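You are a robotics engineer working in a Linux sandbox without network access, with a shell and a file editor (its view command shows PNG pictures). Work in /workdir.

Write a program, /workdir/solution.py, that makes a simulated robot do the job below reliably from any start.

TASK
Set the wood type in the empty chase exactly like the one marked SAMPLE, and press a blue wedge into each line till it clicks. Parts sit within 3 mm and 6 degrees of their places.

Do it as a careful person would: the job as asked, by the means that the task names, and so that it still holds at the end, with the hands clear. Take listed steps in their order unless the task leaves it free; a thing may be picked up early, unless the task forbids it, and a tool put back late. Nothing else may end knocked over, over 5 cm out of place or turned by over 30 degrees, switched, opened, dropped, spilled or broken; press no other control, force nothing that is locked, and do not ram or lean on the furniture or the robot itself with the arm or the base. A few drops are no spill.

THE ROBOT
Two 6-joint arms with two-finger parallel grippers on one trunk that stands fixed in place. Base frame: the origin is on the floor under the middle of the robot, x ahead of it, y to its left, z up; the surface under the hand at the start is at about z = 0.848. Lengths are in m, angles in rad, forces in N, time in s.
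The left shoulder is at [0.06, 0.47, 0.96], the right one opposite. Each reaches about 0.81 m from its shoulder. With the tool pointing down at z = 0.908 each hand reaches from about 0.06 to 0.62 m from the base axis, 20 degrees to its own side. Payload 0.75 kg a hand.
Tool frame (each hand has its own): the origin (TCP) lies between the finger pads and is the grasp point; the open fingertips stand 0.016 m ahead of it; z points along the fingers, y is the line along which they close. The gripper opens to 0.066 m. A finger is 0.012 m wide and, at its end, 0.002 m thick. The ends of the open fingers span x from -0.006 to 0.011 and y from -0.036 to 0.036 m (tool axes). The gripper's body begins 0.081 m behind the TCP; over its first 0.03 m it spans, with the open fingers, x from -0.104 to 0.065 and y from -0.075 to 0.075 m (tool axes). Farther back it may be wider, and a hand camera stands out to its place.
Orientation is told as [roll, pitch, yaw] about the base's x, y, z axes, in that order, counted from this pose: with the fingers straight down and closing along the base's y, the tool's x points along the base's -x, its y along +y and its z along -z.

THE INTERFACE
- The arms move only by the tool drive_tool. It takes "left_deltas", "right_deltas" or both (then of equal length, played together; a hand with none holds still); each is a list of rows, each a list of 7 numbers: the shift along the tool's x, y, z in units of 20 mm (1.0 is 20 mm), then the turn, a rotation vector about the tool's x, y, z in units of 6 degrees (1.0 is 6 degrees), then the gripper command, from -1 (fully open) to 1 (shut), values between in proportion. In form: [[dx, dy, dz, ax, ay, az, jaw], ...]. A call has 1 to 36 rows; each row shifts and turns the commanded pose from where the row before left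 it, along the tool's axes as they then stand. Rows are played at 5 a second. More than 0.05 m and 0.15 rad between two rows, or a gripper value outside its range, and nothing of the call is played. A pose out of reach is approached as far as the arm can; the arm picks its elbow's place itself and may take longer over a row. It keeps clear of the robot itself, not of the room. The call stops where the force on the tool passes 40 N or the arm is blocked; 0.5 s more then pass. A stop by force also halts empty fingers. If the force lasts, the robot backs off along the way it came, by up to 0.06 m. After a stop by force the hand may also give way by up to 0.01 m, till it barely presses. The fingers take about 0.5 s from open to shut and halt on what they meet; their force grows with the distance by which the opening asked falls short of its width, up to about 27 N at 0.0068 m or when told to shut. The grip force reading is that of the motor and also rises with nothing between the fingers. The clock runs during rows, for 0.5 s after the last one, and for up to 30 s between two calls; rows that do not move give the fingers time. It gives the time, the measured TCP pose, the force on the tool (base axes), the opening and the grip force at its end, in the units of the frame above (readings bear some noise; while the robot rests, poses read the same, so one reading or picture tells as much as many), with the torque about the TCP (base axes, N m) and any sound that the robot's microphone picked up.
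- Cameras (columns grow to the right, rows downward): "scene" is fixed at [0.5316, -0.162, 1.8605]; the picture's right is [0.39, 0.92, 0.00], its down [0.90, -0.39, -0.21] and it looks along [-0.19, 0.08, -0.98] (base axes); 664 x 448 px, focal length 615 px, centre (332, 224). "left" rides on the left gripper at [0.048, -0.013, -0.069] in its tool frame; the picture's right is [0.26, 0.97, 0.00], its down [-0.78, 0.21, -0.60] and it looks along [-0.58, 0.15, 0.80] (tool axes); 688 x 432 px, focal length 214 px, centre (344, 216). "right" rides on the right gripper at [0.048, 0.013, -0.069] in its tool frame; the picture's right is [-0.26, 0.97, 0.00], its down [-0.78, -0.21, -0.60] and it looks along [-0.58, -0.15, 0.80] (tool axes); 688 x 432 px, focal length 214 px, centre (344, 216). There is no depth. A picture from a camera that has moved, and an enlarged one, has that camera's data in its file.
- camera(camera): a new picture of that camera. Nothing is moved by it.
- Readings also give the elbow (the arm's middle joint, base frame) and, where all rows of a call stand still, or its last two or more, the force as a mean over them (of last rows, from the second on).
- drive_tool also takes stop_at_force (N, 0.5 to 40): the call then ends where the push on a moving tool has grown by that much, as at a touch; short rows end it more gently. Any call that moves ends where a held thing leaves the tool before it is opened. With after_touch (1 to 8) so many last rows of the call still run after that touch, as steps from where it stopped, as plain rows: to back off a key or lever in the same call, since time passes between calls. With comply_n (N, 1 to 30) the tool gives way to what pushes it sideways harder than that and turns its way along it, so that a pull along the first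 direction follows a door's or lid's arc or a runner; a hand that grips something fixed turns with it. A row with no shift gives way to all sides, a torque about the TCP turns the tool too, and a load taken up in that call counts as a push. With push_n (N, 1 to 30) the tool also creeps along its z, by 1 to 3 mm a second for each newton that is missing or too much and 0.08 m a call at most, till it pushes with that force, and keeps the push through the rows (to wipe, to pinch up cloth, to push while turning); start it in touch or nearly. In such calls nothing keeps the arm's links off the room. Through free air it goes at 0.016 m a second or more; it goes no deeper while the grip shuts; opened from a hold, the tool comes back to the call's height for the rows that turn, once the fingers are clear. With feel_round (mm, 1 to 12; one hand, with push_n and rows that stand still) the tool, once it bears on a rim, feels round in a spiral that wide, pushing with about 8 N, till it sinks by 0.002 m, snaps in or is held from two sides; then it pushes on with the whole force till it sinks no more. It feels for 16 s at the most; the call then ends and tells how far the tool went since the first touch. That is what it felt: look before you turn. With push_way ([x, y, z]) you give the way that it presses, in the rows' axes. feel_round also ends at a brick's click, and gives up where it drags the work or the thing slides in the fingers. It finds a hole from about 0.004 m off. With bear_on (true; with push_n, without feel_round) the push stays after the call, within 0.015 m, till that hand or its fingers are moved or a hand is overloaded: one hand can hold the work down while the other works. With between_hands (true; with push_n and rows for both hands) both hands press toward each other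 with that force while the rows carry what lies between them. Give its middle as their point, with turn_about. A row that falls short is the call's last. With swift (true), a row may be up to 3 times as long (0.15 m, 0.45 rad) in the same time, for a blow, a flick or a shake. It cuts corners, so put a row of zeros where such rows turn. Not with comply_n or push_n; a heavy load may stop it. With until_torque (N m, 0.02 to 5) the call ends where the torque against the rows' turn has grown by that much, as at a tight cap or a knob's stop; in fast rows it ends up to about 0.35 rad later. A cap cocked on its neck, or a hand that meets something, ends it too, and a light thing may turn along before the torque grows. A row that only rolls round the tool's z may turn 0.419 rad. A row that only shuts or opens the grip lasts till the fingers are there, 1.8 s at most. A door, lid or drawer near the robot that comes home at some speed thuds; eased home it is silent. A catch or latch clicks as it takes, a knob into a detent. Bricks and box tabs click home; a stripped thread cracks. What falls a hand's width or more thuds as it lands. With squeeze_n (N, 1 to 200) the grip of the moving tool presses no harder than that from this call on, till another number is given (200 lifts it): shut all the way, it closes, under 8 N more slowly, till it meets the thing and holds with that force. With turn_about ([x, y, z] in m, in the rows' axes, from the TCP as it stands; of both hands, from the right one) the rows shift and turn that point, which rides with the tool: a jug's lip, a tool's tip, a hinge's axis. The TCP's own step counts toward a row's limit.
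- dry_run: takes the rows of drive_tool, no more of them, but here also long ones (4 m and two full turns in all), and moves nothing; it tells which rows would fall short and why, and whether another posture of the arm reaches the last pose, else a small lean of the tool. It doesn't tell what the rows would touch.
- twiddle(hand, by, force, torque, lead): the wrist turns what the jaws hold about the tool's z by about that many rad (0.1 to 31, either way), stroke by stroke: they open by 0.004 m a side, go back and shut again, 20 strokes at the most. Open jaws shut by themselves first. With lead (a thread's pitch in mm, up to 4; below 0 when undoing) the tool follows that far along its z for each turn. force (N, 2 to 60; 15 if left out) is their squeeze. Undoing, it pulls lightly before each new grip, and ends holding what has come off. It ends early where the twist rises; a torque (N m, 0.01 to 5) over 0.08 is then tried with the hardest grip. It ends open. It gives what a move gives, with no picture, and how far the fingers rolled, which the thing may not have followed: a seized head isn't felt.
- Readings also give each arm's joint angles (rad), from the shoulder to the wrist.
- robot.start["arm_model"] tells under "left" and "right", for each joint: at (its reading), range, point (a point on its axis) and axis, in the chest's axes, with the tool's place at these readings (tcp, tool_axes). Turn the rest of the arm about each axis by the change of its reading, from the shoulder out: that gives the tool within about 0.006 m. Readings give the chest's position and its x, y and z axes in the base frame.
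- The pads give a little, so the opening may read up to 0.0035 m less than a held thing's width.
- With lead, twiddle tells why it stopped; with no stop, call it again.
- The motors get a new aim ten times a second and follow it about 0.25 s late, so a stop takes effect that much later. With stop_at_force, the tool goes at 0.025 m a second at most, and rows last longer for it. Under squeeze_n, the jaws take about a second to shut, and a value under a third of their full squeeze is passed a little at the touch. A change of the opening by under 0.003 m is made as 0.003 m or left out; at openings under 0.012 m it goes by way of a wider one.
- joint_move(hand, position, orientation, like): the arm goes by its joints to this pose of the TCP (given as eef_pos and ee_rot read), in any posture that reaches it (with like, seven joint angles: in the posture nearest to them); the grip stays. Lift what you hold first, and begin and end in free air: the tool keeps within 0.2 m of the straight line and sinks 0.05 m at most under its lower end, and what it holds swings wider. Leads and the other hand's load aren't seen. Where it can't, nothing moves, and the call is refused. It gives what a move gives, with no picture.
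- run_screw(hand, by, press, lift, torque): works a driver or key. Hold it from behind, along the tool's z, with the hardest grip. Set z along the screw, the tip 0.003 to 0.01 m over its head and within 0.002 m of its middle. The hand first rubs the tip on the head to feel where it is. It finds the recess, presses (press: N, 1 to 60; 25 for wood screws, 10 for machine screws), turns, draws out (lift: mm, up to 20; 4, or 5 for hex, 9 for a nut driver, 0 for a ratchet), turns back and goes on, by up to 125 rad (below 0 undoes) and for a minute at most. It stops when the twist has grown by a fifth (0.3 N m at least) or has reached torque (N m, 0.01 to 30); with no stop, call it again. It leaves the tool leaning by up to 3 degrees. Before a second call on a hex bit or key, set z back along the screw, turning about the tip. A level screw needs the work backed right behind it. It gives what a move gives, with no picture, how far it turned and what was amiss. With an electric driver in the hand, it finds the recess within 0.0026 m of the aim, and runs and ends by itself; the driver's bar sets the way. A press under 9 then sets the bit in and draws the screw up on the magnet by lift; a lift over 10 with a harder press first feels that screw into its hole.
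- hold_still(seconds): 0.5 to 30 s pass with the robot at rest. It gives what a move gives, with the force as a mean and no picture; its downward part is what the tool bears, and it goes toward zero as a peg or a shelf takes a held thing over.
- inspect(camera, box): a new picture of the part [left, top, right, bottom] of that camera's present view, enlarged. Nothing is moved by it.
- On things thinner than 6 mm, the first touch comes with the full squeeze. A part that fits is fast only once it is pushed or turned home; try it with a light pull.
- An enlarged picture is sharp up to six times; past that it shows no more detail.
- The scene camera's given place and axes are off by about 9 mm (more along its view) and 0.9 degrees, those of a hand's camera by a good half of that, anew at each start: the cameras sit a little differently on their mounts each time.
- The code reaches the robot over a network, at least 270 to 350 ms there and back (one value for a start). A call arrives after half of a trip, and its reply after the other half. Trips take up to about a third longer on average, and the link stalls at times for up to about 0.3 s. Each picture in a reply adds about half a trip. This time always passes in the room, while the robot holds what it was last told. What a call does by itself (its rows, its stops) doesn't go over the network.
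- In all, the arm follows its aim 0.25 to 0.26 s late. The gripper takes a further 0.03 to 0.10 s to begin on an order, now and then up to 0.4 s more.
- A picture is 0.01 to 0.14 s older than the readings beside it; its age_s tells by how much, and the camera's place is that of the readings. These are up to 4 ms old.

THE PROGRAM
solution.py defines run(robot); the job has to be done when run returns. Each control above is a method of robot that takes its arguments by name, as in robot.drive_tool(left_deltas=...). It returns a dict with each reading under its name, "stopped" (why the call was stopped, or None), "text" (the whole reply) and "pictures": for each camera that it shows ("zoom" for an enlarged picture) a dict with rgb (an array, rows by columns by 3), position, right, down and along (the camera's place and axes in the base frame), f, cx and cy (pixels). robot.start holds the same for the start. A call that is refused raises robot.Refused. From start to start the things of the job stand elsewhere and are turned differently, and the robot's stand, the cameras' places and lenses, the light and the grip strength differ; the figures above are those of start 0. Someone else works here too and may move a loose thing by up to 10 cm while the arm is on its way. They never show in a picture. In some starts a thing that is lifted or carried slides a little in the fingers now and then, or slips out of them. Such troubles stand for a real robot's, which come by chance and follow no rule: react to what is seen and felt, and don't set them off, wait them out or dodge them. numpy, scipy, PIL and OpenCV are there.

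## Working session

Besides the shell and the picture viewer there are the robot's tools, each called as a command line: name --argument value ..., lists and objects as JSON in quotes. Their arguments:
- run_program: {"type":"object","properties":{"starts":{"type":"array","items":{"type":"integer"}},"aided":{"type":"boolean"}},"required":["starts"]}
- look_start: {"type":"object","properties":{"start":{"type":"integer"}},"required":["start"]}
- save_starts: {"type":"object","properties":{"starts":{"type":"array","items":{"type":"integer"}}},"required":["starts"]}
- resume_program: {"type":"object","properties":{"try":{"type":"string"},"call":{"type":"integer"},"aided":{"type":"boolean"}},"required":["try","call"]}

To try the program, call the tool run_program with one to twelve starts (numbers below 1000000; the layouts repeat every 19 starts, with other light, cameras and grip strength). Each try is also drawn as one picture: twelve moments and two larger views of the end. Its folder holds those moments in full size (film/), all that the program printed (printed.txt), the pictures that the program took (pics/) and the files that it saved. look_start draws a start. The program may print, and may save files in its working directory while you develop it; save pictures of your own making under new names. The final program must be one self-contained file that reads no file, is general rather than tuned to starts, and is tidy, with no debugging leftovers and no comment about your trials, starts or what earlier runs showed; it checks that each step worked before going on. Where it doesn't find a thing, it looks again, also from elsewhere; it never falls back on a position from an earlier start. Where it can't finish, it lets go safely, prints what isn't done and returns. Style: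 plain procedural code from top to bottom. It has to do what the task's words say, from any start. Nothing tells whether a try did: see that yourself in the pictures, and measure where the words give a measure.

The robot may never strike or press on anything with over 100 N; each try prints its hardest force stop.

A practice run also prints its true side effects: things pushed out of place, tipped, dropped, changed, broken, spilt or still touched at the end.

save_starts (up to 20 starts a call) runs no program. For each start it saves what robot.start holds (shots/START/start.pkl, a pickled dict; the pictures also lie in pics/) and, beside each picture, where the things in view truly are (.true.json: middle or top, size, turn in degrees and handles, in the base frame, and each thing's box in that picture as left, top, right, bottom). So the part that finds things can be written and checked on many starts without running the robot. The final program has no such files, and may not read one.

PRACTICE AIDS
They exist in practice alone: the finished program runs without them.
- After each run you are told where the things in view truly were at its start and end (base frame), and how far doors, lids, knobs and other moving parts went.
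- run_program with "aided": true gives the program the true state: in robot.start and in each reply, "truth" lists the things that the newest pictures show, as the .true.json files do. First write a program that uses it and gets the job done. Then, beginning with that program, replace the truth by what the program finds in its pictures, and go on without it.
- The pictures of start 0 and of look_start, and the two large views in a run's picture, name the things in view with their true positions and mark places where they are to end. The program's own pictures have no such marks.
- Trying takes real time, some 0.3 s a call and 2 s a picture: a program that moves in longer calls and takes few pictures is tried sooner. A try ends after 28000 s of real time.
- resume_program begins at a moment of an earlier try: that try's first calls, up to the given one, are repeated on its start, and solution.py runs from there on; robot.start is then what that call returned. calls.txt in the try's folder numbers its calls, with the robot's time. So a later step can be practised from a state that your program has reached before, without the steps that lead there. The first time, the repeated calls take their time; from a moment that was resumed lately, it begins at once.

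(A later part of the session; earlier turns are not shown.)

run_program --starts '[501,502,503,504,505,506,507,508,509,510,511,512]'

```text
start 501: the program ran to its end; ended at 1311 s after 752 calls; force stops 0; side effects: none; picture: runs/040_start501/film.png
truly, at the start (base frame, m): empty type chase middle [0.401, -0.188, 0.861], turned -93.0 degrees; letter c block middle [0.504, 0.115, 0.869], turned -88.0 degrees; letter r block middle [0.393, 0.112, 0.869], turned -88.0 degrees; letter a block middle [0.501, 0.223, 0.869], turned -88.0 degrees; letter f block middle [0.449, 0.113, 0.869], turned -88.0 degrees; letter t block middle [0.389, 0.22, 0.869], turned -88.0 degrees; diamond ornament block middle [0.45, 0.059, 0.869], turned -88.0 degrees; letter f block middle [0.338, 0.056, 0.869], turned -88.0 degrees; letter a block middle [0.503, 0.169, 0.869], turned -88.0 degrees; letter i block middle [0.396, 0.004, 0.869], turned -88.0 degrees; letter r block middle [0.445, 0.221, 0.869], turned -88.0 degrees; diamond ornament block middle [0.391, 0.166, 0.869], turned -88.0 degrees; letter t block middle [0.452, 0.005, 0.869], turned -88.0 degrees; letter o block middle [0.508, 0.007, 0.869], turned -88.0 degrees; letter d block middle [0.34, 0.002, 0.869], turned -88.0 degrees; letter a block middle [0.335, 0.164, 0.869], turned -88.0 degrees
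truly, at the end (base frame, m): empty type chase middle [0.405, -0.187, 0.861], turned -92.0 degrees; letter c block middle [0.455, -0.251, 0.87], turned -92.0 degrees; letter r block middle [0.456, -0.223, 0.87], turned -92.0 degrees; letter a block middle [0.404, -0.205, 0.87], turned -92.0 degrees; letter f block middle [0.404, -0.232, 0.87], turned -92.0 degrees; letter t block middle [0.351, -0.249, 0.87], turned -92.0 degrees; diamond ornament block middle [0.407, -0.138, 0.87], turned -92.0 degrees; letter f block middle [0.458, -0.166, 0.87], turned -92.0 degrees; letter a block middle [0.354, -0.168, 0.87], turned -92.0 degrees; letter i block middle [0.405, -0.183, 0.87], turned -92.0 degrees; letter r block middle [0.406, -0.162, 0.87], turned -92.0 degrees; diamond ornament block middle [0.403, -0.253, 0.87], turned -92.0 degrees; letter t block middle [0.459, -0.143, 0.87], turned -92.0 degrees; letter o block middle [0.352, -0.223, 0.87], turned -92.0 degrees; letter d block middle [0.353, -0.196, 0.87], turned -92.0 degrees; letter a block middle [0.457, -0.193, 0.87], turned -92.0 degrees
Line 1 is set and locked.
Line 2 is set and locked.
Line 3 is set and locked.

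start 502: the program ran to its end; ended at 1291 s after 747 calls; force stops 0; side effects: none; picture: runs/040_start502/film.png
truly, at the start (base frame, m): empty type chase middle [0.47, -0.186, 0.85], turned -95.0 degrees; letter c block middle [0.51, 0.094, 0.858], turned -83.0 degrees; letter r block middle [0.399, 0.081, 0.858], turned -83.0 degrees; letter a block middle [0.497, 0.201, 0.858], turned -83.0 degrees; letter f block middle [0.455, 0.087, 0.858], turned -83.0 degrees; letter t block middle [0.386, 0.188, 0.858], turned -83.0 degrees; diamond ornament block middle [0.461, 0.034, 0.858], turned -83.0 degrees; letter f block middle [0.35, 0.02, 0.858], turned -83.0 degrees; letter a block middle [0.504, 0.147, 0.858], turned -83.0 degrees; letter i block middle [0.412, -0.027, 0.858], turned -83.0 degrees; letter r block middle [0.442, 0.194, 0.858], turned -83.0 degrees; diamond ornament block middle [0.392, 0.134, 0.858], turned -83.0 degrees; letter t block middle [0.467, -0.02, 0.858], turned -83.0 degrees; letter o block middle [0.523, -0.013, 0.858], turned -83.0 degrees; letter d block middle [0.356, -0.033, 0.858], turned -83.0 degrees; letter a block middle [0.337, 0.127, 0.858], turned -83.0 degrees
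truly, at the end (base frame, m): empty type chase middle [0.47, -0.186, 0.85], turned -94.0 degrees; letter c block middle [0.516, -0.252, 0.859], turned -94.0 degrees; letter r block middle [0.519, -0.224, 0.859], turned -94.0 degrees; letter a block middle [0.468, -0.204, 0.859], turned -94.0 degrees; letter f block middle [0.466, -0.231, 0.859], turned -94.0 degrees; letter t block middle [0.413, -0.246, 0.859], turned -94.0 degrees; diamond ornament block middle [0.465, -0.252, 0.859], turned -94.0 degrees; letter f block middle [0.523, -0.167, 0.859], turned -94.0 degrees; letter a block middle [0.419, -0.164, 0.859], turned -94.0 degrees; letter i block middle [0.47, -0.182, 0.859], turned -94.0 degrees; letter r block middle [0.471, -0.161, 0.859], turned -94.0 degrees; diamond ornament block middle [0.473, -0.138, 0.859], turned -94.0 degrees; letter t block middle [0.525, -0.144, 0.859], turned -95.0 degrees; letter o block middle [0.415, -0.22, 0.859], turned -94.0 degrees; letter d block middle [0.417, -0.193, 0.859], turned -94.0 degrees; letter a block middle [0.521, -0.194, 0.859], turned -94.0 degrees
Setback: a thing is not where it was last seen
Line 1 is set and locked.
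Line 2 is set and locked.
Line 3 is set and locked.

start 503: the program ran to its end; ended at 1750 s after 982 calls; force stops 0; side effects: none; picture: runs/040_start503/film.png
truly, at the start (base frame, m): empty type chase middle [0.455, -0.119, 0.863], turned -103.0 degrees; letter c block middle [0.554, 0.174, 0.871], turned -93.0 degrees; letter r block middle [0.442, 0.18, 0.871], turned -93.0 degrees; letter a block middle [0.559, 0.282, 0.871], turned -93.0 degrees; letter f block middle [0.498, 0.177, 0.871], turned -93.0 degrees; letter t block middle [0.447, 0.288, 0.871], turned -93.0 degrees; diamond ornament block middle [0.495, 0.123, 0.871], turned -93.0 degrees; letter f block middle [0.383, 0.129, 0.871], turned -93.0 degrees; letter a block middle [0.556, 0.228, 0.871], turned -93.0 degrees; letter i block middle [0.436, 0.072, 0.871], turned -93.0 degrees; letter r block middle [0.503, 0.285, 0.871], turned -93.0 degrees; diamond ornament block middle [0.444, 0.234, 0.871], turned -93.0 degrees; letter t block middle [0.492, 0.069, 0.871], turned -93.0 degrees; letter o block middle [0.548, 0.066, 0.871], turned -93.0 degrees; letter d block middle [0.38, 0.075, 0.871], turned -93.0 degrees; letter a block middle [0.389, 0.237, 0.871], turned -93.0 degrees
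truly, at the end (base frame, m): empty type chase middle [0.459, -0.121, 0.863], turned -102.0 degrees; letter c block middle [0.496, -0.193, 0.872], turned -102.0 degrees; letter r block middle [0.502, -0.165, 0.872], turned -102.0 degrees; letter a block middle [0.454, -0.139, 0.872], turned -102.0 degrees; letter f block middle [0.449, -0.165, 0.872], turned -102.0 degrees; letter t block middle [0.519, -0.087, 0.872], turned -102.0 degrees; diamond ornament block middle [0.469, -0.073, 0.872], turned -102.0 degrees; letter f block middle [0.514, -0.11, 0.872], turned -102.0 degrees; letter a block middle [0.411, -0.093, 0.872], turned -102.0 degrees; letter i block middle [0.459, -0.117, 0.872], turned -102.0 degrees; letter r block middle [0.464, -0.097, 0.872], turned -102.0 degrees; diamond ornament block middle [0.444, -0.186, 0.872], turned -102.0 degrees; letter t block middle [0.394, -0.172, 0.872], turned -102.0 degrees; letter o block middle [0.4, -0.147, 0.872], turned -102.0 degrees; letter d block middle [0.406, -0.121, 0.872], turned -102.0 degrees; letter a block middle [0.508, -0.136, 0.872], turned -102.0 degrees
Setback: the hand can't take the pose that a part needs
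Setback: a thing is not where it was last seen
Setback: a part is no longer seen in its line
Line 1 is set and locked.
Line 2 is set and locked.
Line 3 is set and locked.

start 504: the program ran to its end; ended at 1250 s after 725 calls; force stops 0; side effects: none; picture: runs/040_start504/film.png
truly, at the start (base frame, m): empty type chase middle [0.384, -0.182, 0.849], turned -90.0 degrees; letter c block middle [0.48, 0.117, 0.857], turned -89.0 degrees; letter r block middle [0.368, 0.115, 0.857], turned -89.0 degrees; letter a block middle [0.477, 0.225, 0.857], turned -89.0 degrees; letter f block middle [0.424, 0.116, 0.857], turned -89.0 degrees; letter t block middle [0.365, 0.222, 0.857], turned -89.0 degrees; diamond ornament block middle [0.425, 0.062, 0.857], turned -89.0 degrees; letter f block middle [0.313, 0.059, 0.857], turned -89.0 degrees; letter a block middle [0.478, 0.171, 0.857], turned -89.0 degrees; letter i block middle [0.37, 0.007, 0.857], turned -89.0 degrees; letter r block middle [0.421, 0.224, 0.857], turned -89.0 degrees; diamond ornament block middle [0.366, 0.168, 0.857], turned -89.0 degrees; letter t block middle [0.426, 0.008, 0.857], turned -89.0 degrees; letter o block middle [0.482, 0.009, 0.857], turned -89.0 degrees; letter d block middle [0.314, 0.005, 0.857], turned -89.0 degrees; letter a block middle [0.31, 0.167, 0.857], turned -89.0 degrees
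truly, at the end (base frame, m): empty type chase middle [0.384, -0.182, 0.849], turned -90.0 degrees; letter c block middle [0.436, -0.244, 0.858], turned -90.0 degrees; letter r block middle [0.436, -0.216, 0.858], turned -90.0 degrees; letter a block middle [0.384, -0.2, 0.858], turned -90.0 degrees; letter f block middle [0.384, -0.227, 0.858], turned -90.0 degrees; letter t block middle [0.332, -0.246, 0.858], turned -90.0 degrees; diamond ornament block middle [0.384, -0.248, 0.858], turned -90.0 degrees; letter f block middle [0.435, -0.159, 0.858], turned -89.0 degrees; letter a block middle [0.331, -0.165, 0.858], turned -90.0 degrees; letter i block middle [0.384, -0.178, 0.858], turned -90.0 degrees; letter r block middle [0.383, -0.157, 0.858], turned -90.0 degrees; diamond ornament block middle [0.383, -0.133, 0.858], turned -90.0 degrees; letter t block middle [0.435, -0.135, 0.858], turned -90.0 degrees; letter o block middle [0.332, -0.22, 0.858], turned -90.0 degrees; letter d block middle [0.332, -0.193, 0.858], turned -90.0 degrees; letter a block middle [0.435, -0.186, 0.858], turned -90.0 degrees
Setback: a thing is not where it was last seen
Line 1 is set and locked.
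Line 2 is set and locked.
Line 3 is set and locked.

start 505: the program ran to its end; ended at 1282 s after 750 calls; force stops 0; side effects: none; picture: runs/040_start505/film.png
truly, at the start (base frame, m): empty type chase middle [0.478, -0.219, 0.852], turned -80.0 degrees; letter c block middle [0.512, 0.102, 0.86], turned -83.0 degrees; letter r block middle [0.401, 0.089, 0.86], turned -83.0 degrees; letter a block middle [0.499, 0.21, 0.86], turned -83.0 degrees; letter f block middle [0.457, 0.096, 0.86], turned -83.0 degrees; letter t block middle [0.388, 0.196, 0.86], turned -83.0 degrees; diamond ornament block middle [0.463, 0.042, 0.86], turned -83.0 degrees; letter f block middle [0.352, 0.029, 0.86], turned -83.0 degrees; letter a block middle [0.506, 0.156, 0.86], turned -83.0 degrees; letter i block middle [0.414, -0.018, 0.86], turned -83.0 degrees; letter r block middle [0.444, 0.203, 0.86], turned -83.0 degrees; diamond ornament block middle [0.395, 0.143, 0.86], turned -83.0 degrees; letter t block middle [0.47, -0.012, 0.86], turned -83.0 degrees; letter o block middle [0.525, -0.005, 0.86], turned -83.0 degrees; letter d block middle [0.358, -0.025, 0.86], turned -83.0 degrees; letter a block middle [0.339, 0.136, 0.86], turned -83.0 degrees
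truly, at the end (base frame, m): empty type chase middle [0.477, -0.219, 0.852], turned -80.0 degrees; letter c block middle [0.54, -0.271, 0.861], turned -80.0 degrees; letter r block middle [0.535, -0.243, 0.861], turned -80.0 degrees; letter a block middle [0.423, -0.211, 0.861], turned -80.0 degrees; letter f block middle [0.485, -0.263, 0.861], turned -80.0 degrees; letter t block middle [0.437, -0.291, 0.861], turned -80.0 degrees; diamond ornament block middle [0.469, -0.171, 0.861], turned -80.0 degrees; letter f block middle [0.524, -0.187, 0.861], turned -80.0 degrees; letter a block middle [0.48, -0.237, 0.861], turned -80.0 degrees; letter i block middle [0.477, -0.215, 0.861], turned -80.0 degrees; letter r block middle [0.473, -0.194, 0.861], turned -80.0 degrees; diamond ornament block middle [0.489, -0.284, 0.861], turned -80.0 degrees; letter t block middle [0.52, -0.164, 0.861], turned -80.0 degrees; letter o block middle [0.433, -0.265, 0.861], turned -80.0 degrees; letter d block middle [0.428, -0.239, 0.861], turned -80.0 degrees; letter a block middle [0.529, -0.214, 0.861], turned -80.0 degrees
Line 1 is set and locked.
Line 2 is set and locked.
Line 3 is set and locked.

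start 506: the program ran to its end; ended at 1461 s after 842 calls; force stops 0; side effects: none; picture: runs/040_start506/film.png
truly, at the start (base frame, m): empty type chase middle [0.426, -0.096, 0.849], turned -100.0 degrees; letter c block middle [0.536, 0.171, 0.857], turned -94.0 degrees; letter r block middle [0.424, 0.178, 0.857], turned -94.0 degrees; letter a block middle [0.543, 0.279, 0.857], turned -94.0 degrees; letter f block middle [0.48, 0.174, 0.857], turned -94.0 degrees; letter t block middle [0.431, 0.286, 0.857], turned -94.0 degrees; diamond ornament block middle [0.477, 0.121, 0.857], turned -94.0 degrees; letter f block middle [0.365, 0.128, 0.857], turned -94.0 degrees; letter a block middle [0.54, 0.225, 0.857], turned -94.0 degrees; letter i block middle [0.417, 0.07, 0.857], turned -94.0 degrees; letter r block middle [0.487, 0.282, 0.857], turned -94.0 degrees; diamond ornament block middle [0.428, 0.232, 0.857], turned -94.0 degrees; letter t block middle [0.473, 0.067, 0.857], turned -94.0 degrees; letter o block middle [0.529, 0.063, 0.857], turned -94.0 degrees; letter d block middle [0.362, 0.074, 0.857], turned -94.0 degrees; letter a block middle [0.372, 0.236, 0.857], turned -94.0 degrees
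truly, at the end (base frame, m): empty type chase middle [0.426, -0.096, 0.849], turned -99.0 degrees; letter c block middle [0.467, -0.166, 0.858], turned -99.0 degrees; letter r block middle [0.472, -0.139, 0.858], turned -99.0 degrees; letter a block middle [0.423, -0.114, 0.858], turned -99.0 degrees; letter f block middle [0.418, -0.141, 0.858], turned -99.0 degrees; letter t block middle [0.484, -0.059, 0.858], turned -99.0 degrees; diamond ornament block middle [0.434, -0.048, 0.858], turned -100.0 degrees; letter f block middle [0.481, -0.082, 0.858], turned -99.0 degrees; letter a block middle [0.378, -0.07, 0.858], turned -99.0 degrees; letter i block middle [0.427, -0.093, 0.858], turned -100.0 degrees; letter r block middle [0.43, -0.072, 0.858], turned -100.0 degrees; diamond ornament block middle [0.415, -0.162, 0.858], turned -99.0 degrees; letter t block middle [0.364, -0.151, 0.858], turned -99.0 degrees; letter o block middle [0.368, -0.125, 0.858], turned -99.0 degrees; letter d block middle [0.373, -0.098, 0.858], turned -99.0 degrees; letter a block middle [0.476, -0.109, 0.858], turned -99.0 degrees
Line 1 is set and locked.
Line 2 is set and locked.
Line 3 is set and locked.

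start 507: the program ran to its end; ended at 1203 s after 690 calls; force stops 0; side effects: none; picture: runs/040_start507/film.png
truly, at the start (base frame, m): empty type chase middle [0.386, -0.207, 0.863], turned -102.0 degrees; letter c block middle [0.47, 0.066, 0.87], turned -94.0 degrees; letter r block middle [0.358, 0.075, 0.87], turned -94.0 degrees; letter a block middle [0.478, 0.174, 0.87], turned -94.0 degrees; letter f block middle [0.414, 0.07, 0.87], turned -94.0 degrees; letter t block middle [0.366, 0.182, 0.87], turned -94.0 degrees; diamond ornament block middle [0.41, 0.017, 0.87], turned -94.0 degrees; letter f block middle [0.298, 0.025, 0.87], turned -94.0 degrees; letter a block middle [0.474, 0.12, 0.87], turned -94.0 degrees; letter i block middle [0.35, -0.033, 0.87], turned -94.0 degrees; letter r block middle [0.422, 0.178, 0.87], turned -94.0 degrees; diamond ornament block middle [0.362, 0.128, 0.87], turned -94.0 degrees; letter t block middle [0.406, -0.037, 0.87], turned -94.0 degrees; letter o block middle [0.461, -0.042, 0.87], turned -94.0 degrees; letter d block middle [0.294, -0.029, 0.87], turned -94.0 degrees; letter a block middle [0.306, 0.133, 0.87], turned -94.0 degrees
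truly, at the end (base frame, m): empty type chase middle [0.387, -0.206, 0.863], turned -102.0 degrees; letter c block middle [0.424, -0.278, 0.871], turned -102.0 degrees; letter r block middle [0.43, -0.251, 0.871], turned -102.0 degrees; letter a block middle [0.383, -0.224, 0.871], turned -102.0 degrees; letter f block middle [0.377, -0.25, 0.871], turned -102.0 degrees; letter t block middle [0.322, -0.257, 0.871], turned -102.0 degrees; diamond ornament block middle [0.373, -0.271, 0.871], turned -102.0 degrees; letter f block middle [0.443, -0.195, 0.871], turned -102.0 degrees; letter a block middle [0.339, -0.178, 0.871], turned -102.0 degrees; letter i block middle [0.387, -0.203, 0.871], turned -102.0 degrees; letter r block middle [0.392, -0.182, 0.871], turned -102.0 degrees; diamond ornament block middle [0.397, -0.159, 0.871], turned -103.0 degrees; letter t block middle [0.447, -0.172, 0.871], turned -102.0 degrees; letter o block middle [0.328, -0.232, 0.871], turned -102.0 degrees; letter d block middle [0.333, -0.205, 0.871], turned -102.0 degrees; letter a block middle [0.436, -0.221, 0.871], turned -102.0 degrees
Setback: a thing is not where it was last seen
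Line 1 is set and locked.
Line 2 is set and locked.
Line 3 is set and locked.

start 508: the program ran to its end; ended at 1264 s after 735 calls; force stops 0; side effects: none; picture: runs/040_start508/film.png
truly, at the start (base frame, m): empty type chase middle [0.428, -0.195, 0.851], turned -95.0 degrees; letter c block middle [0.504, 0.091, 0.859], turned -85.0 degrees; letter r block middle [0.392, 0.081, 0.859], turned -85.0 degrees; letter a block middle [0.494, 0.199, 0.859], turned -85.0 degrees; letter f block middle [0.448, 0.086, 0.859], turned -85.0 degrees; letter t block middle [0.382, 0.188, 0.859], turned -85.0 degrees; diamond ornament block middle [0.453, 0.032, 0.859], turned -85.0 degrees; letter f block middle [0.342, 0.022, 0.859], turned -85.0 degrees; letter a block middle [0.499, 0.145, 0.859], turned -85.0 degrees; letter i block middle [0.402, -0.027, 0.859], turned -85.0 degrees; letter r block middle [0.438, 0.194, 0.859], turned -85.0 degrees; diamond ornament block middle [0.387, 0.135, 0.859], turned -85.0 degrees; letter t block middle [0.458, -0.021, 0.859], turned -85.0 degrees; letter o block middle [0.514, -0.016, 0.859], turned -85.0 degrees; letter d block middle [0.347, -0.032, 0.859], turned -85.0 degrees; letter a block middle [0.332, 0.129, 0.859], turned -85.0 degrees
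truly, at the end (base frame, m): empty type chase middle [0.431, -0.194, 0.851], turned -96.0 degrees; letter c block middle [0.476, -0.261, 0.86], turned -96.0 degrees; letter r block middle [0.479, -0.233, 0.86], turned -96.0 degrees; letter a block middle [0.429, -0.212, 0.86], turned -96.0 degrees; letter f block middle [0.426, -0.239, 0.86], turned -96.0 degrees; letter t block middle [0.372, -0.252, 0.86], turned -96.0 degrees; diamond ornament block middle [0.424, -0.259, 0.86], turned -96.0 degrees; letter f block middle [0.485, -0.176, 0.86], turned -96.0 degrees; letter a block middle [0.381, -0.171, 0.86], turned -96.0 degrees; letter i block middle [0.431, -0.19, 0.86], turned -96.0 degrees; letter r block middle [0.434, -0.169, 0.86], turned -96.0 degrees; diamond ornament block middle [0.436, -0.145, 0.86], turned -96.0 degrees; letter t block middle [0.487, -0.153, 0.86], turned -96.0 degrees; letter o block middle [0.375, -0.226, 0.86], turned -96.0 degrees; letter d block middle [0.378, -0.199, 0.86], turned -96.0 degrees; letter a block middle [0.482, -0.203, 0.86], turned -96.0 degrees
Line 1 is set and locked.
Line 2 is set and locked.
Line 3 is set and locked.

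start 509: the program ran to its end; ended at 1443 s after 834 calls; force stops 0; side effects: none; picture: runs/040_start509/film.png
truly, at the start (base frame, m): empty type chase middle [0.389, -0.164, 0.862], turned -85.0 degrees; letter c block middle [0.503, 0.164, 0.87], turned -87.0 degrees; letter r block middle [0.392, 0.158, 0.87], turned -87.0 degrees; letter a block middle [0.498, 0.271, 0.87], turned -87.0 degrees; letter f block middle [0.447, 0.161, 0.87], turned -87.0 degrees; letter t block middle [0.386, 0.266, 0.87], turned -87.0 degrees; diamond ornament block middle [0.45, 0.107, 0.87], turned -87.0 degrees; letter f block middle [0.338, 0.101, 0.87], turned -87.0 degrees; letter a block middle [0.501, 0.218, 0.87], turned -87.0 degrees; letter i block middle [0.397, 0.05, 0.87], turned -87.0 degrees; letter r block middle [0.442, 0.269, 0.87], turned -87.0 degrees; diamond ornament block middle [0.389, 0.212, 0.87], turned -87.0 degrees; letter t block middle [0.453, 0.053, 0.87], turned -87.0 degrees; letter o block middle [0.509, 0.056, 0.87], turned -87.0 degrees; letter d block middle [0.341, 0.047, 0.87], turned -87.0 degrees; letter a block middle [0.333, 0.209, 0.87], turned -87.0 degrees
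truly, at the end (base frame, m): empty type chase middle [0.39, -0.164, 0.862], turned -85.0 degrees; letter c block middle [0.446, -0.221, 0.871], turned -85.0 degrees; letter r block middle [0.387, -0.139, 0.871], turned -85.0 degrees; letter a block middle [0.441, -0.164, 0.871], turned -85.0 degrees; letter f block middle [0.393, -0.209, 0.871], turned -85.0 degrees; letter t block middle [0.343, -0.231, 0.871], turned -85.0 degrees; diamond ornament block middle [0.395, -0.23, 0.871], turned -85.0 degrees; letter f block middle [0.439, -0.137, 0.871], turned -85.0 degrees; letter a block middle [0.391, -0.182, 0.871], turned -85.0 degrees; letter i block middle [0.389, -0.16, 0.871], turned -85.0 degrees; letter r block middle [0.444, -0.194, 0.871], turned -85.0 degrees; diamond ornament block middle [0.386, -0.115, 0.871], turned -85.0 degrees; letter t block middle [0.438, -0.113, 0.871], turned -86.0 degrees; letter o block middle [0.341, -0.205, 0.871], turned -85.0 degrees; letter d block middle [0.339, -0.178, 0.871], turned -85.0 degrees; letter a block middle [0.336, -0.15, 0.871], turned -85.0 degrees
Setback: a thing is not where it was last seen
Line 1 is set and locked.
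Line 2 is set and locked.
Line 3 is set and locked.

start 510: the program ran to its end; ended at 1471 s after 834 calls; force stops 0; side effects: none; picture: runs/040_start510/film.png
truly, at the start (base frame, m): empty type chase middle [0.46, -0.143, 0.868], turned -87.0 degrees; letter c block middle [0.56, 0.137, 0.876], turned -87.0 degrees; letter r block middle [0.448, 0.13, 0.876], turned -87.0 degrees; letter a block middle [0.554, 0.245, 0.876], turned -87.0 degrees; letter f block middle [0.504, 0.134, 0.876], turned -87.0 degrees; letter t block middle [0.442, 0.238, 0.876], turned -87.0 degrees; diamond ornament block middle [0.507, 0.08, 0.876], turned -87.0 degrees; letter f block middle [0.396, 0.073, 0.876], turned -87.0 degrees; letter a block middle [0.557, 0.191, 0.876], turned -87.0 degrees; letter i block middle [0.455, 0.022, 0.876], turned -87.0 degrees; letter r block middle [0.498, 0.241, 0.876], turned -87.0 degrees; diamond ornament block middle [0.445, 0.184, 0.876], turned -87.0 degrees; letter t block middle [0.511, 0.026, 0.876], turned -87.0 degrees; letter o block middle [0.566, 0.029, 0.876], turned -87.0 degrees; letter d block middle [0.399, 0.019, 0.876], turned -87.0 degrees; letter a block middle [0.389, 0.181, 0.876], turned -87.0 degrees
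truly, at the end (base frame, m): empty type chase middle [0.455, -0.145, 0.868], turned -87.0 degrees; letter c block middle [0.51, -0.205, 0.877], turned -87.0 degrees; letter r block middle [0.509, -0.177, 0.877], turned -87.0 degrees; letter a block middle [0.456, -0.163, 0.877], turned -87.0 degrees; letter f block middle [0.457, -0.19, 0.877], turned -87.0 degrees; letter t block middle [0.504, -0.096, 0.877], turned -87.0 degrees; diamond ornament block middle [0.452, -0.097, 0.877], turned -87.0 degrees; letter f block middle [0.505, -0.12, 0.877], turned -87.0 degrees; letter a block middle [0.402, -0.13, 0.877], turned -87.0 degrees; letter i block middle [0.455, -0.141, 0.877], turned -87.0 degrees; letter r block middle [0.454, -0.121, 0.877], turned -87.0 degrees; diamond ornament block middle [0.459, -0.211, 0.877], turned -87.0 degrees; letter t block middle [0.406, -0.212, 0.877], turned -87.0 degrees; letter o block middle [0.405, -0.186, 0.877], turned -87.0 degrees; letter d block middle [0.403, -0.159, 0.877], turned -87.0 degrees; letter a block middle [0.507, -0.147, 0.877], turned -87.0 degrees
Line 1 is set and locked.
Line 2 is set and locked.
Line 3 is set and locked.

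start 511: the program ran to its end; ended at 1121 s after 690 calls; force stops 0; side effects: none; picture: runs/040_start511/film.png
truly, at the start (base frame, m): empty type chase middle [0.418, -0.202, 0.866], turned -88.0 degrees; letter c block middle [0.478, 0.088, 0.874], turned -89.0 degrees; letter r block middle [0.366, 0.086, 0.874], turned -89.0 degrees; letter a block middle [0.476, 0.196, 0.874], turned -89.0 degrees; letter f block middle [0.422, 0.087, 0.874], turned -89.0 degrees; letter t block middle [0.364, 0.194, 0.874], turned -89.0 degrees; diamond ornament block middle [0.423, 0.033, 0.874], turned -89.0 degrees; letter f block middle [0.311, 0.031, 0.874], turned -89.0 degrees; letter a block middle [0.477, 0.142, 0.874], turned -89.0 degrees; letter i block middle [0.368, -0.022, 0.874], turned -89.0 degrees; letter r block middle [0.42, 0.195, 0.874], turned -89.0 degrees; diamond ornament block middle [0.365, 0.14, 0.874], turned -89.0 degrees; letter t block middle [0.424, -0.021, 0.874], turned -89.0 degrees; letter o block middle [0.48, -0.02, 0.874], turned -89.0 degrees; letter d block middle [0.312, -0.023, 0.874], turned -89.0 degrees; letter a block middle [0.309, 0.139, 0.874], turned -89.0 degrees
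truly, at the end (base frame, m): empty type chase middle [0.419, -0.202, 0.866], turned -88.0 degrees; letter c block middle [0.473, -0.263, 0.875], turned -88.0 degrees; letter r block middle [0.472, -0.235, 0.875], turned -88.0 degrees; letter a block middle [0.419, -0.221, 0.875], turned -88.0 degrees; letter f block middle [0.42, -0.248, 0.875], turned -88.0 degrees; letter t block middle [0.37, -0.268, 0.875], turned -88.0 degrees; diamond ornament block middle [0.421, -0.269, 0.875], turned -88.0 degrees; letter f block middle [0.47, -0.178, 0.875], turned -88.0 degrees; letter a block middle [0.366, -0.187, 0.875], turned -88.0 degrees; letter i block middle [0.418, -0.199, 0.875], turned -88.0 degrees; letter r block middle [0.418, -0.178, 0.875], turned -88.0 degrees; diamond ornament block middle [0.417, -0.154, 0.875], turned -88.0 degrees; letter t block middle [0.469, -0.154, 0.875], turned -88.0 degrees; letter o block middle [0.368, -0.242, 0.875], turned -88.0 degrees; letter d block middle [0.368, -0.215, 0.875], turned -88.0 degrees; letter a block middle [0.471, -0.205, 0.875], turned -88.0 degrees
Setback: a thing is not where it was last seen
Line 1 is set and locked.
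Line 2 is set and locked.
Line 3 is set and locked.

start 512: the program ran to its end; ended at 1250 s after 727 calls; force stops 0; side effects: none; picture: runs/040_start512/film.png
truly, at the start (base frame, m): empty type chase middle [0.469, -0.221, 0.849], turned -98.0 degrees; letter c block middle [0.529, 0.067, 0.856], turned -91.0 degrees; letter r block middle [0.417, 0.068, 0.856], turned -91.0 degrees; letter a block middle [0.53, 0.175, 0.856], turned -91.0 degrees; letter f block middle [0.473, 0.067, 0.856], turned -91.0 degrees; letter t block middle [0.418, 0.176, 0.856], turned -91.0 degrees; diamond ornament block middle [0.473, 0.013, 0.856], turned -91.0 degrees; letter f block middle [0.361, 0.014, 0.856], turned -91.0 degrees; letter a block middle [0.53, 0.121, 0.856], turned -91.0 degrees; letter i block middle [0.416, -0.04, 0.856], turned -91.0 degrees; letter r block middle [0.474, 0.175, 0.856], turned -91.0 degrees; diamond ornament block middle [0.418, 0.122, 0.856], turned -91.0 degrees; letter t block middle [0.472, -0.041, 0.856], turned -91.0 degrees; letter o block middle [0.528, -0.041, 0.856], turned -91.0 degrees; letter d block middle [0.36, -0.04, 0.856], turned -91.0 degrees; letter a block middle [0.362, 0.122, 0.856], turned -91.0 degrees
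truly, at the end (base frame, m): empty type chase middle [0.467, -0.221, 0.849], turned -99.0 degrees; letter c block middle [0.509, -0.29, 0.857], turned -99.0 degrees; letter r block middle [0.513, -0.263, 0.857], turned -99.0 degrees; letter a block middle [0.464, -0.239, 0.857], turned -99.0 degrees; letter f block middle [0.46, -0.266, 0.857], turned -99.0 degrees; letter t block middle [0.406, -0.276, 0.857], turned -99.0 degrees; diamond ornament block middle [0.457, -0.286, 0.857], turned -99.0 degrees; letter f block middle [0.522, -0.206, 0.857], turned -99.0 degrees; letter a block middle [0.419, -0.196, 0.857], turned -99.0 degrees; letter i block middle [0.468, -0.217, 0.857], turned -99.0 degrees; letter r block middle [0.471, -0.196, 0.857], turned -99.0 degrees; diamond ornament block middle [0.474, -0.173, 0.857], turned -99.0 degrees; letter t block middle [0.525, -0.183, 0.857], turned -99.0 degrees; letter o block middle [0.41, -0.25, 0.857], turned -99.0 degrees; letter d block middle [0.414, -0.224, 0.857], turned -99.0 degrees; letter a block middle [0.518, -0.233, 0.857], turned -99.0 degrees
Setback: a wedge did not click
Line 1 is set and locked.
Line 2 is set and locked.
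Line 3 is set and locked.
```

```bash
cd /workdir && ls runs/040_start503 runs/040_start503/film; for s in 501 502 503 504 505 506 507 508 509 510 511 512; do echo -n "$s snaps: "; grep -c "snap" runs/040_start$s/calls.txt; done; head -5 runs/040_start512/calls.txt; cat sm.py | head -60
```

```text
runs/040_start503:
calls.txt
film
film.png
pics
printed.txt
solution.py

runs/040_start503/film:
00_0s.png
01_80s.png
02_251s.png
03_423s.png
04_566s.png
05_821s.png
06_915s.png
07_1133s.png
08_1289s.png
09_1455s.png
10_1713s.png
11_1750s.png
501 snaps: 0
502 snaps: 0
503 snaps: 0
504 snaps: 0
505 snaps: 0
506 snaps: 0
507 snaps: 0
508 snaps: 0
509 snaps: 0
510 snaps: 0
511 snaps: 0
512 snaps: 0
1 4.6 s drive_tool
2 5.8 s drive_tool
3 6.2 s inspect
4 7.7 s drive_tool
5 8.9 s drive_tool
import sys,glob,re,numpy as np
np.set_printoptions(precision=1,suppress=True,linewidth=170)
S={}
for f in sorted(glob.glob('/workdir/runs/'+sys.argv[1]+'*/notes.txt')):
    L=open(f).read().split('\n');print('==',f.split('/')[3],'steps',sum('STEP' in l for l in L),'snap at',[' '.join(L[i+1].split()[1:3]+L[i+1].split()[-1:]) for i,l in enumerate(L) if 'snap' in l],L[-2])
    for l in L:
        w=l.split()
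        if len(w)<2: continue
        m=re.search(r'\[(.*?)\]',l)
        if m and w[1] in('seat','check','at','put','held','press'): S.setdefault(w[1],[]).append([float(x) for x in m.group(1).split()])
        bad=w[1] in('sight','held') and float(w[-1])<0.79
        if w[1]=='held' and (np.abs(S['held'][-1][:3]).max()>3.5 or abs(S['held'][-1][4])>100): bad=True
        if bad or (w[1]=='!!' and 'snap' not in l) or w[1].isupper() and w[1] not in('STEP','RESULT'): print('  ',l[:220 if w[1]=='!!' else 130])
if len(sys.argv)>2:
  for k,v in S.items():
    v=np.array(v);print(k.ljust(7),len(v),'mean',v.mean(0)[:3],'sd',v.std(0),'min',v.min(0)[:3],'max',v.max(0)[:3])
```

View /workdir/runs/040_start503/film.png

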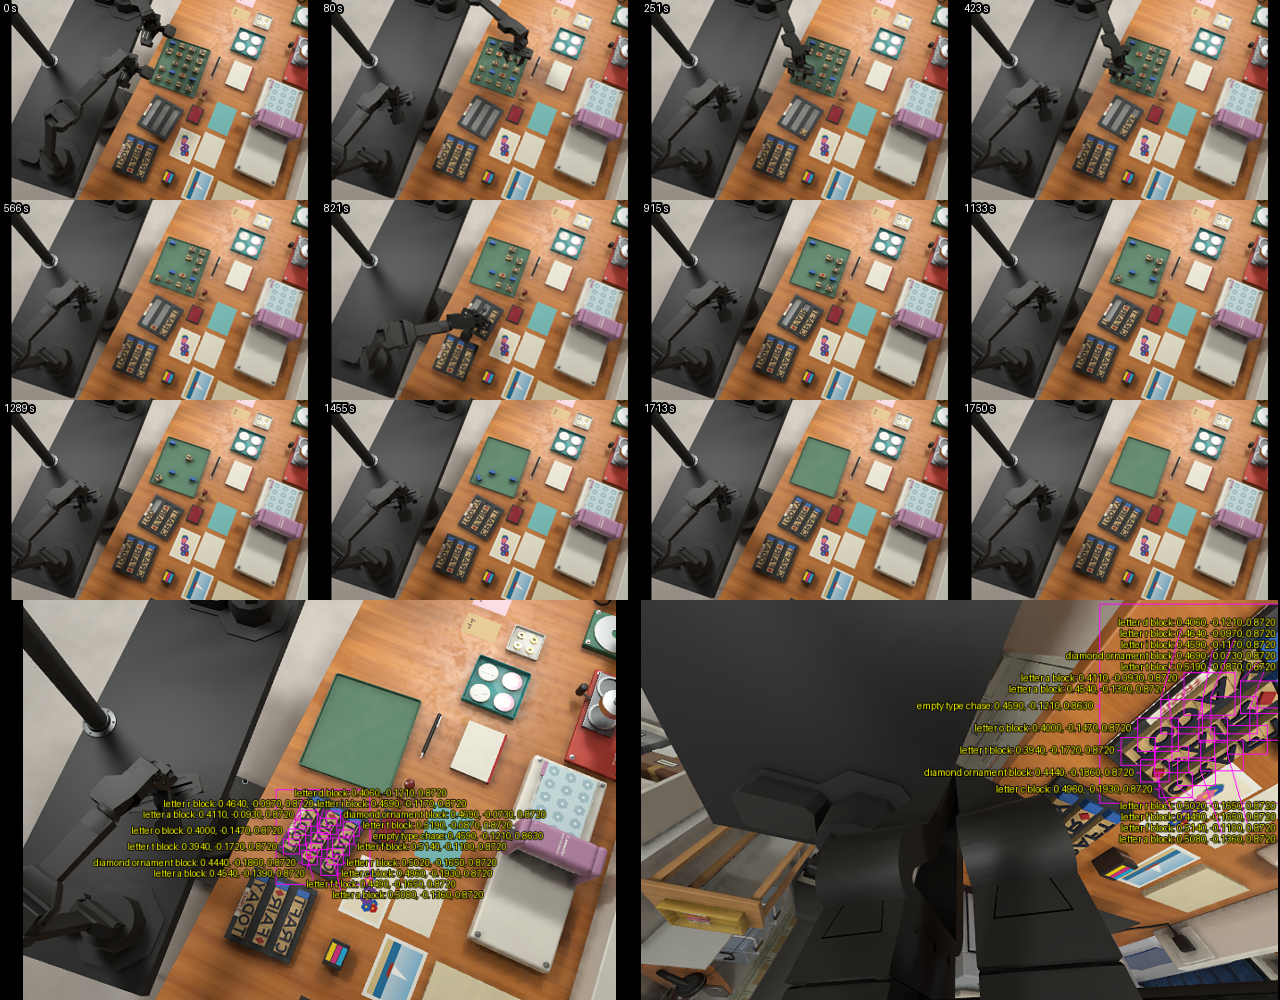

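View /workdir/runs/040_start512/film.png

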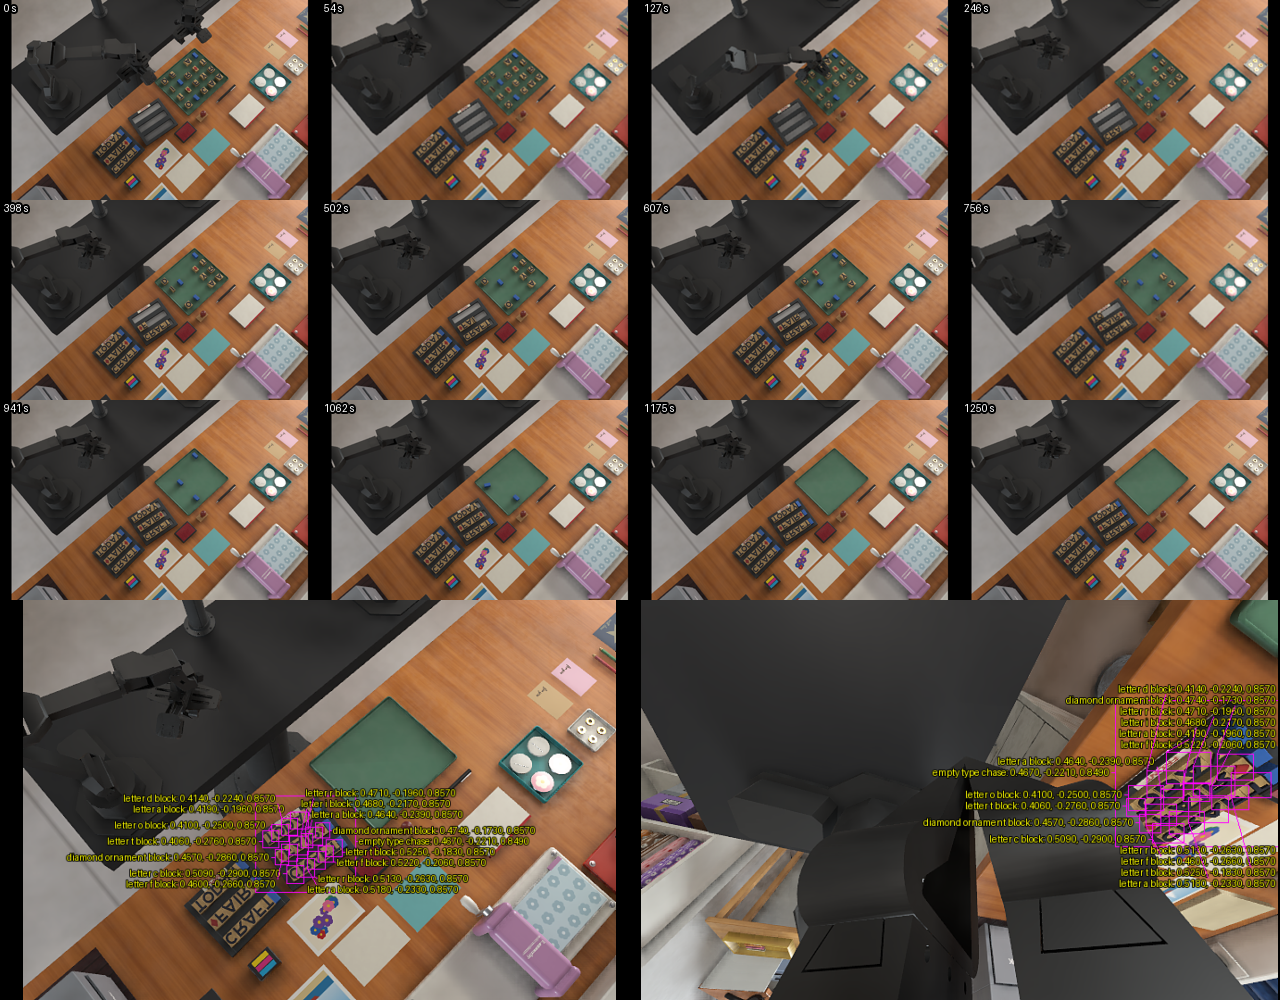

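```bash
cd /workdir && ls runs/040_start503/pics | tail -12; ls runs/040_start503/pics | wc -l; grep -n "no longer seen\|did not click\|can't take the pose" solution.py; sed -n '/^def run(robot)/,$p' solution.py
```

```text
988_zoom.json
988_zoom.png
989_zoom.json
989_zoom.png
991_zoom.json
991_zoom.png
996_zoom.json
996_zoom.png
998_left.json
998_left.png
999_zoom.json
999_zoom.png
718
1233:    require(able.any(), "the hand can't take the pose that a part needs")
1609:    require(job.clicked, "a wedge did not click")
1646:        raise RuntimeError("a part is no longer seen in its line")
def run(robot):
    job = SimpleNamespace(robot=robot, reading=robot.start,
                          troubles=(RuntimeError, ValueError, cv2.error, robot.Refused),
                          scene_pose=camera_pose(robot.start["pictures"]["scene"]),
                          gains={camera: white_balance(robot.start["pictures"][camera]) for camera in CAMERAS},
                          arms={hand: new_arm(robot.start, hand) for hand in SIDE},
                          frame=chase_model(), table=TABLE_HEIGHT, lines=[], loose=[], blocked=[], before=None,
                          last_put=np.eye(4), clicked=False, setbacks=0, dice=np.random.default_rng(0))
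    for _ in range(MOST_STEPS):
        slot, job.clicked = None, False
        try:
            for hand in SIDE:
                if not job.arms[hand].calibrated:
                    calibrate(job, hand)
                park(job, hand)
            if not job.lines:
                read_sample(job)
            survey(job)
            slot = next_slot(job)
            if slot is None:
                break
            job.setbacks = slot.setbacks
            take_step(job, slot)
        except job.troubles as trouble:
            print("Setback:", trouble)
            job.setbacks += 1
        if slot:
            slot.setbacks, slot.locked = job.setbacks, job.clicked and slot.filled and slot.model.colour == BLUE
        if job.setbacks > MOST_SETBACKS:
            break
    clear_hands(job)
    report(job)
```

```bash
cd /workdir && sed -n 1480,1690p solution.py
```

```text
        seen = sight(job, hand, model, pose, beside)
        if blur < 0.006:
            break
    require(blur < 0.006, "the hand's place stays unclear")
    return seen


def depth_of(model, pose, tool):
    """How far the pads lie below the top of a thing."""
    return carry(pose, model.corners)[:, 2].max() - carry(tool, PAD)[2]


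def let_go(job, hand):
    here, job.arms[hand].load = tool_now(job, hand), None
    set_jaws(job, hand, min(job.reading[hand + "_width"] + 0.016, 0.066))
    move(job, hand, [raised(here, 0.002), raised(here, 0.035)], 0.012)


def pick(job, hand, part, grasp, width):
    """Take a loose part and measure how it sits in the fingers."""
    arm, others = job.arms[hand], others_than(job, part)
    arm.opening = width + 0.015
    seen = approach(job, hand, *part, grasp, others + parts_set(job))
    goal = arm.taken_at = eased(job, hand, seen @ grasp, 0.3)
    settle(job, hand, raised(goal, 0.014 + depth_of(part[0], seen, goal)), 0.002)
    move(job, hand, [goal], 0.008)
    settle(job, hand, goal, 0.0018)
    arm.grasp, job.loose = inverse(seen) @ tool_now(job, hand), others
    gripped = abs(set_jaws(job, hand, 0.0) + 0.001 - width) < 0.004
    if not gripped:
        let_go(job, hand)
    require(gripped, "the fingers missed a part")
    arm.load = part[0]
    move(job, hand, [raised(goal, 0.04)], 0.015)
    sight_held(job, hand)


def put_down(job, hand, spot):
    """Lower the load onto a spot, step by step till the hand no longer follows, and release it."""
    arm = job.arms[hand]
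    travel(job, hand, [raised(eased(job, hand, spot @ arm.grasp, 0.4), 0.035)])
    sight_held(job, hand)
    goal = eased(job, hand, spot @ arm.grasp, 0.4)
    lowest = [carry(pose, arm.load.skin[:, 0])[:, 2].min() for pose in (spot, goal @ inverse(arm.grasp))]
    goal = raised(goal, lowest[0] - lowest[1])
    move(job, hand, [raised(goal, 0.012)], 0.01)
    for depth in np.arange(-0.002, 0.02, 0.004):
        before = tool_now(job, hand)
        move(job, hand, [raised(goal, -depth)], 0.005, press=0.0)
        if before[2, 3] - tool_now(job, hand)[2, 3] < 0.0018:
            break
    if distance(tool_now(job, hand), goal) > 0.014:
        job.blocked.append(spot)
        raise RuntimeError("something lies where a part was to be put")
    job.last_put = spot
    let_go(job, hand)


def seat(job, hand, slot, chase):
    """Tip the load in against one wall of its line, level it, close it up and lower it. True if it went in."""
    arm, place = job.arms[hand], chase @ slot.place
    wall = np.sign(carry(inverse(place), shoulder(hand))[1])
    edge, grasp = shift(0, wall * BODY / 2, 0), inverse(place) @ eased(job, hand, place @ arm.grasp, 0.08)

    def at(along, across, height, roll=0.0):
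        tipped = edge @ turn("x", -wall * roll) @ inverse(edge)
        return place @ shift(slot.way * along, wall * across, height) @ tipped @ grasp

    def offset():
        return (inverse(place) @ tool_now(job, hand) @ inverse(arm.grasp))[:3, 3] * [slot.way, wall, 1]

    entry, lead = (0.0, 0.0) if slot.model.colour == BLUE else (0.008, 0.003)
    move(job, hand, [at(0.008, -0.003, 0.014, 0.14)], 0.008)
    settle(job, hand, at(entry, -0.003, 0.014, 0.14))
    move(job, hand, [at(entry, -0.003, 0.002, 0.14)], 0.003, press=0.0)
    for more in (0.0, 0.0025, 0.005):
        push = 0.003 + more
        move(job, hand, [at(entry, more - 0.002, 0.001, 0.14), at(entry, push, 0.001, 0.13)], 0.002, press=0.0)
        move(job, hand, [at(entry, push, 0.001, 0.1), at(entry, push - 0.0015, 0.001 - more)], 0.002, press=0.0)
        _, across, height = offset()
        if height < 0.006 or across > 0.004:
            break
    if height > 0.006 or abs(across) > 0.004:
        return False
    move(job, hand, [at(-lead, across, 0.0015), at(-lead, across, -0.002)], 0.003, press=0.0)
    for more in (0.003, 0.006):
        along, _, height = offset()
        if along < 0.001 and height < 0.002:
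            break
        farther = at(-lead - more * (along > 0.001), across, -0.002 - more * (height > 0.002))
        move(job, hand, [farther], 0.003, press=0.0)
    return True


def set_part(job, hand, slot):
    """Carry the load to the chase and leave it in its slot."""
    arm = job.arms[hand]
    entry = slot.place @ shift(slot.way * 0.008, 0, 0)
    for _ in range(3):
        tool = inverse(job.chase) @ eased(job, hand, job.chase @ entry @ arm.grasp, 0.15)
        chase = approach(job, hand, job.frame, job.chase, tool, parts_set(job))
        require(sight_held(job, hand), "a part sits badly in the fingers")
        slot.filled = slot.seated = seat(job, hand, slot, chase)
        if slot.seated:
            break
        move(job, hand, [raised(tool_now(job, hand), 0.03)], 0.008)
    require(slot.seated, "a part did not go into its line")
    job.last_put = job.chase @ slot.place
    let_go(job, hand)


def press_wedge(job, slot):
    """Press on a wedge with the shut fingertips, harder and harder, till it clicks.

    One that keeps failing to click is given up as badly seated, so that it gets set anew.
    """
    hand, tool = plan_press(job, slot)
    job.arms[hand].opening = 0.04
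    goal = approach(job, hand, job.frame, job.chase, tool, parts_set(job)) @ tool
    set_jaws(job, hand, 0.0)
    settle(job, hand, raised(goal, 0.008))
    for force in range(0, 30, 2):
        move(job, hand, [raised(goal, -0.001)], 0.003, press=force)
        miss = carry(tool_now(job, hand), FINGERTIP) - carry(goal, FINGERTIP)
        load = np.linalg.norm(job.reading[hand + "_contact_force"])
        if job.clicked or np.linalg.norm(miss) > 0.008 or load > min(31 + 2 * job.setbacks, 37):
            break
    move(job, hand, [raised(tool_now(job, hand), 0.03)], 0.008)
    slot.seated = job.clicked or job.setbacks % 4 < 3
    require(job.clicked, "a wedge did not click")


def put_loads_back(job):
    """Put down what the hands still hold. True if there was anything."""
    laden = [hand for hand in SIDE if job.arms[hand].load]
    for hand in laden:
        put_down(job, hand, plan_put_back(job, hand))
    return bool(laden)


def look_round(job):
    """Search for the missing parts from another side, with the cameras on the hands."""
    for hand, middle in (("left", job.tray), ("right", np.r_[job.chase[:2, 3], job.tray[2]])):
        if missing(job):
            lumps = find_lumps(look_out(job, hand), middle, parts_known(job))
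            points = [point for point, _ in lumps if not in_chase(job.sample, point)]
            points.sort(key=lambda point: np.linalg.norm(point - middle))
            examine(job, points[:8], lambda point: hand_view(job, hand, point, 0.1))
            park(job, hand)


def take_step(job, slot):
    """Do the next thing that brings a slot nearer to being done."""
    if put_loads_back(job):
        return
    if job.setbacks > 1 and not slot.filled and all(model.kind is not slot.model for model, _ in job.loose):
        look_round(job)
    plan = plan_tidying(job)
    if np.isinf(plan.cost) or job.setbacks % 3 == 2:
        if slot.filled:
            press_wedge(job, slot)
            return
        plan = min(plan_step(job, slot), plan, key=lambda plan: np.isinf(plan.cost))
    require(np.isfinite(plan.cost), "the next part is out of sight or out of reach")
    if plan.final and slot.seated:
        slot.seated = is_missing(job, slot.model)
        raise RuntimeError("a part is no longer seen in its line")
    pick(job, plan.hand, plan.part, plan.grasp, plan.width)
    if plan.final:
        set_part(job, plan.hand, slot)
    else:
        put_down(job, plan.hand, plan_put_back(job, plan.hand) if is_stray(job, plan.part) else plan.goal)


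def next_slot(job):
    """The slot to work on: all the type first, then the wedges. One that keeps failing waits for the others."""
    slots = [next((slot for slot in line if not slot.filled), line[-1]) for line in job.lines if not line[-1].locked]
    return min((slot for slot in slots if slot.setbacks < MOST_SETBACKS),
               key=lambda slot: (slot.model.colour == BLUE, slot.setbacks // 5), default=None)


def clear_hands(job):
    """Put down what is still held and take both hands away from the work."""
    for hand in list(SIDE) * 4:
        try:
            if job.arms[hand].load:
                put_down(job, hand, plan_put_back(job, hand))
            park(job, hand)
        except job.troubles as trouble:
            print("Could not clear the", hand, "hand:", trouble)
            job.setbacks += 1


def report(job):
    """Take a last look at the chase and print what isn't done."""
    if not job.lines:
        print("Not done: the sample could not be read, so nothing was set.")
        return
    view = scene_view(job, job.chase[:3, 3], 0.25)
    for number, line in enumerate(job.lines, 1):
        amiss = sum(not (slot.filled and is_set(job, view, slot)) for slot in line)
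        if amiss:
            print(f"Not done: {amiss} of the parts of line {number} are not seen in their places.")
        if not line[-1].locked:
            print(f"Not done: the wedge of line {number} has not clicked.")
        elif not amiss:
            print(f"Line {number} is set and locked.")


def run(robot):
    job = SimpleNamespace(robot=robot, reading=robot.start,
```

```bash
cd /workdir && cat > endv.py <<'E'
import sys,glob,json,numpy as np,cv2,re
tiles=[]
for d in sorted(glob.glob('runs/'+sys.argv[1]+'_start*')):
    fs=sorted(glob.glob(d+'/pics/*_zoom.json'),key=lambda f:int(f.split('/')[-1].split('_')[0]))
    print(d,[f.split('/')[-1] for f in fs[-4:]])
    if not tiles: print(open(fs[-1]).read()[:600])
    tiles.append(1)
E
python3 endv.py 040
```

```text
runs/040_start501 ['779_zoom.json', '794_zoom.json', '795_zoom.json', '796_zoom.json']
{"position": [0.5413, -0.3098, 1.8459], "right": [0.8302, 0.5575, 0.0], "down": [0.5361, -0.7982, -0.2747], "along": [-0.1531, 0.228, -0.9615], "f": 1778.5, "cx": 416.5, "cy": 40.4, "age_s": 0.092}
runs/040_start502 ['772_zoom.json', '786_zoom.json', '787_zoom.json', '788_zoom.json']
runs/040_start503 ['1014_zoom.json', '1028_zoom.json', '1029_zoom.json', '1030_zoom.json']
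runs/040_start504 ['751_zoom.json', '765_zoom.json', '766_zoom.json', '767_zoom.json']
runs/040_start505 ['780_zoom.json', '795_zoom.json', '796_zoom.json', '797_zoom.json']
runs/040_start506 ['871_zoom.json', '885_zoom.json', '886_zoom.json', '887_zoom.json']
runs/040_start507 ['717_zoom.json', '733_zoom.json', '734_zoom.json', '735_zoom.json']
runs/040_start508 ['764_zoom.json', '777_zoom.json', '778_zoom.json', '779_zoom.json']
runs/040_start509 ['862_zoom.json', '876_zoom.json', '877_zoom.json', '878_zoom.json']
runs/040_start510 ['862_zoom.json', '875_zoom.json', '876_zoom.json', '877_zoom.json']
runs/040_start511 ['716_zoom.json', '730_zoom.json', '731_zoom.json', '732_zoom.json']
runs/040_start512 ['757_zoom.json', '770_zoom.json', '771_zoom.json', '772_zoom.json']
```

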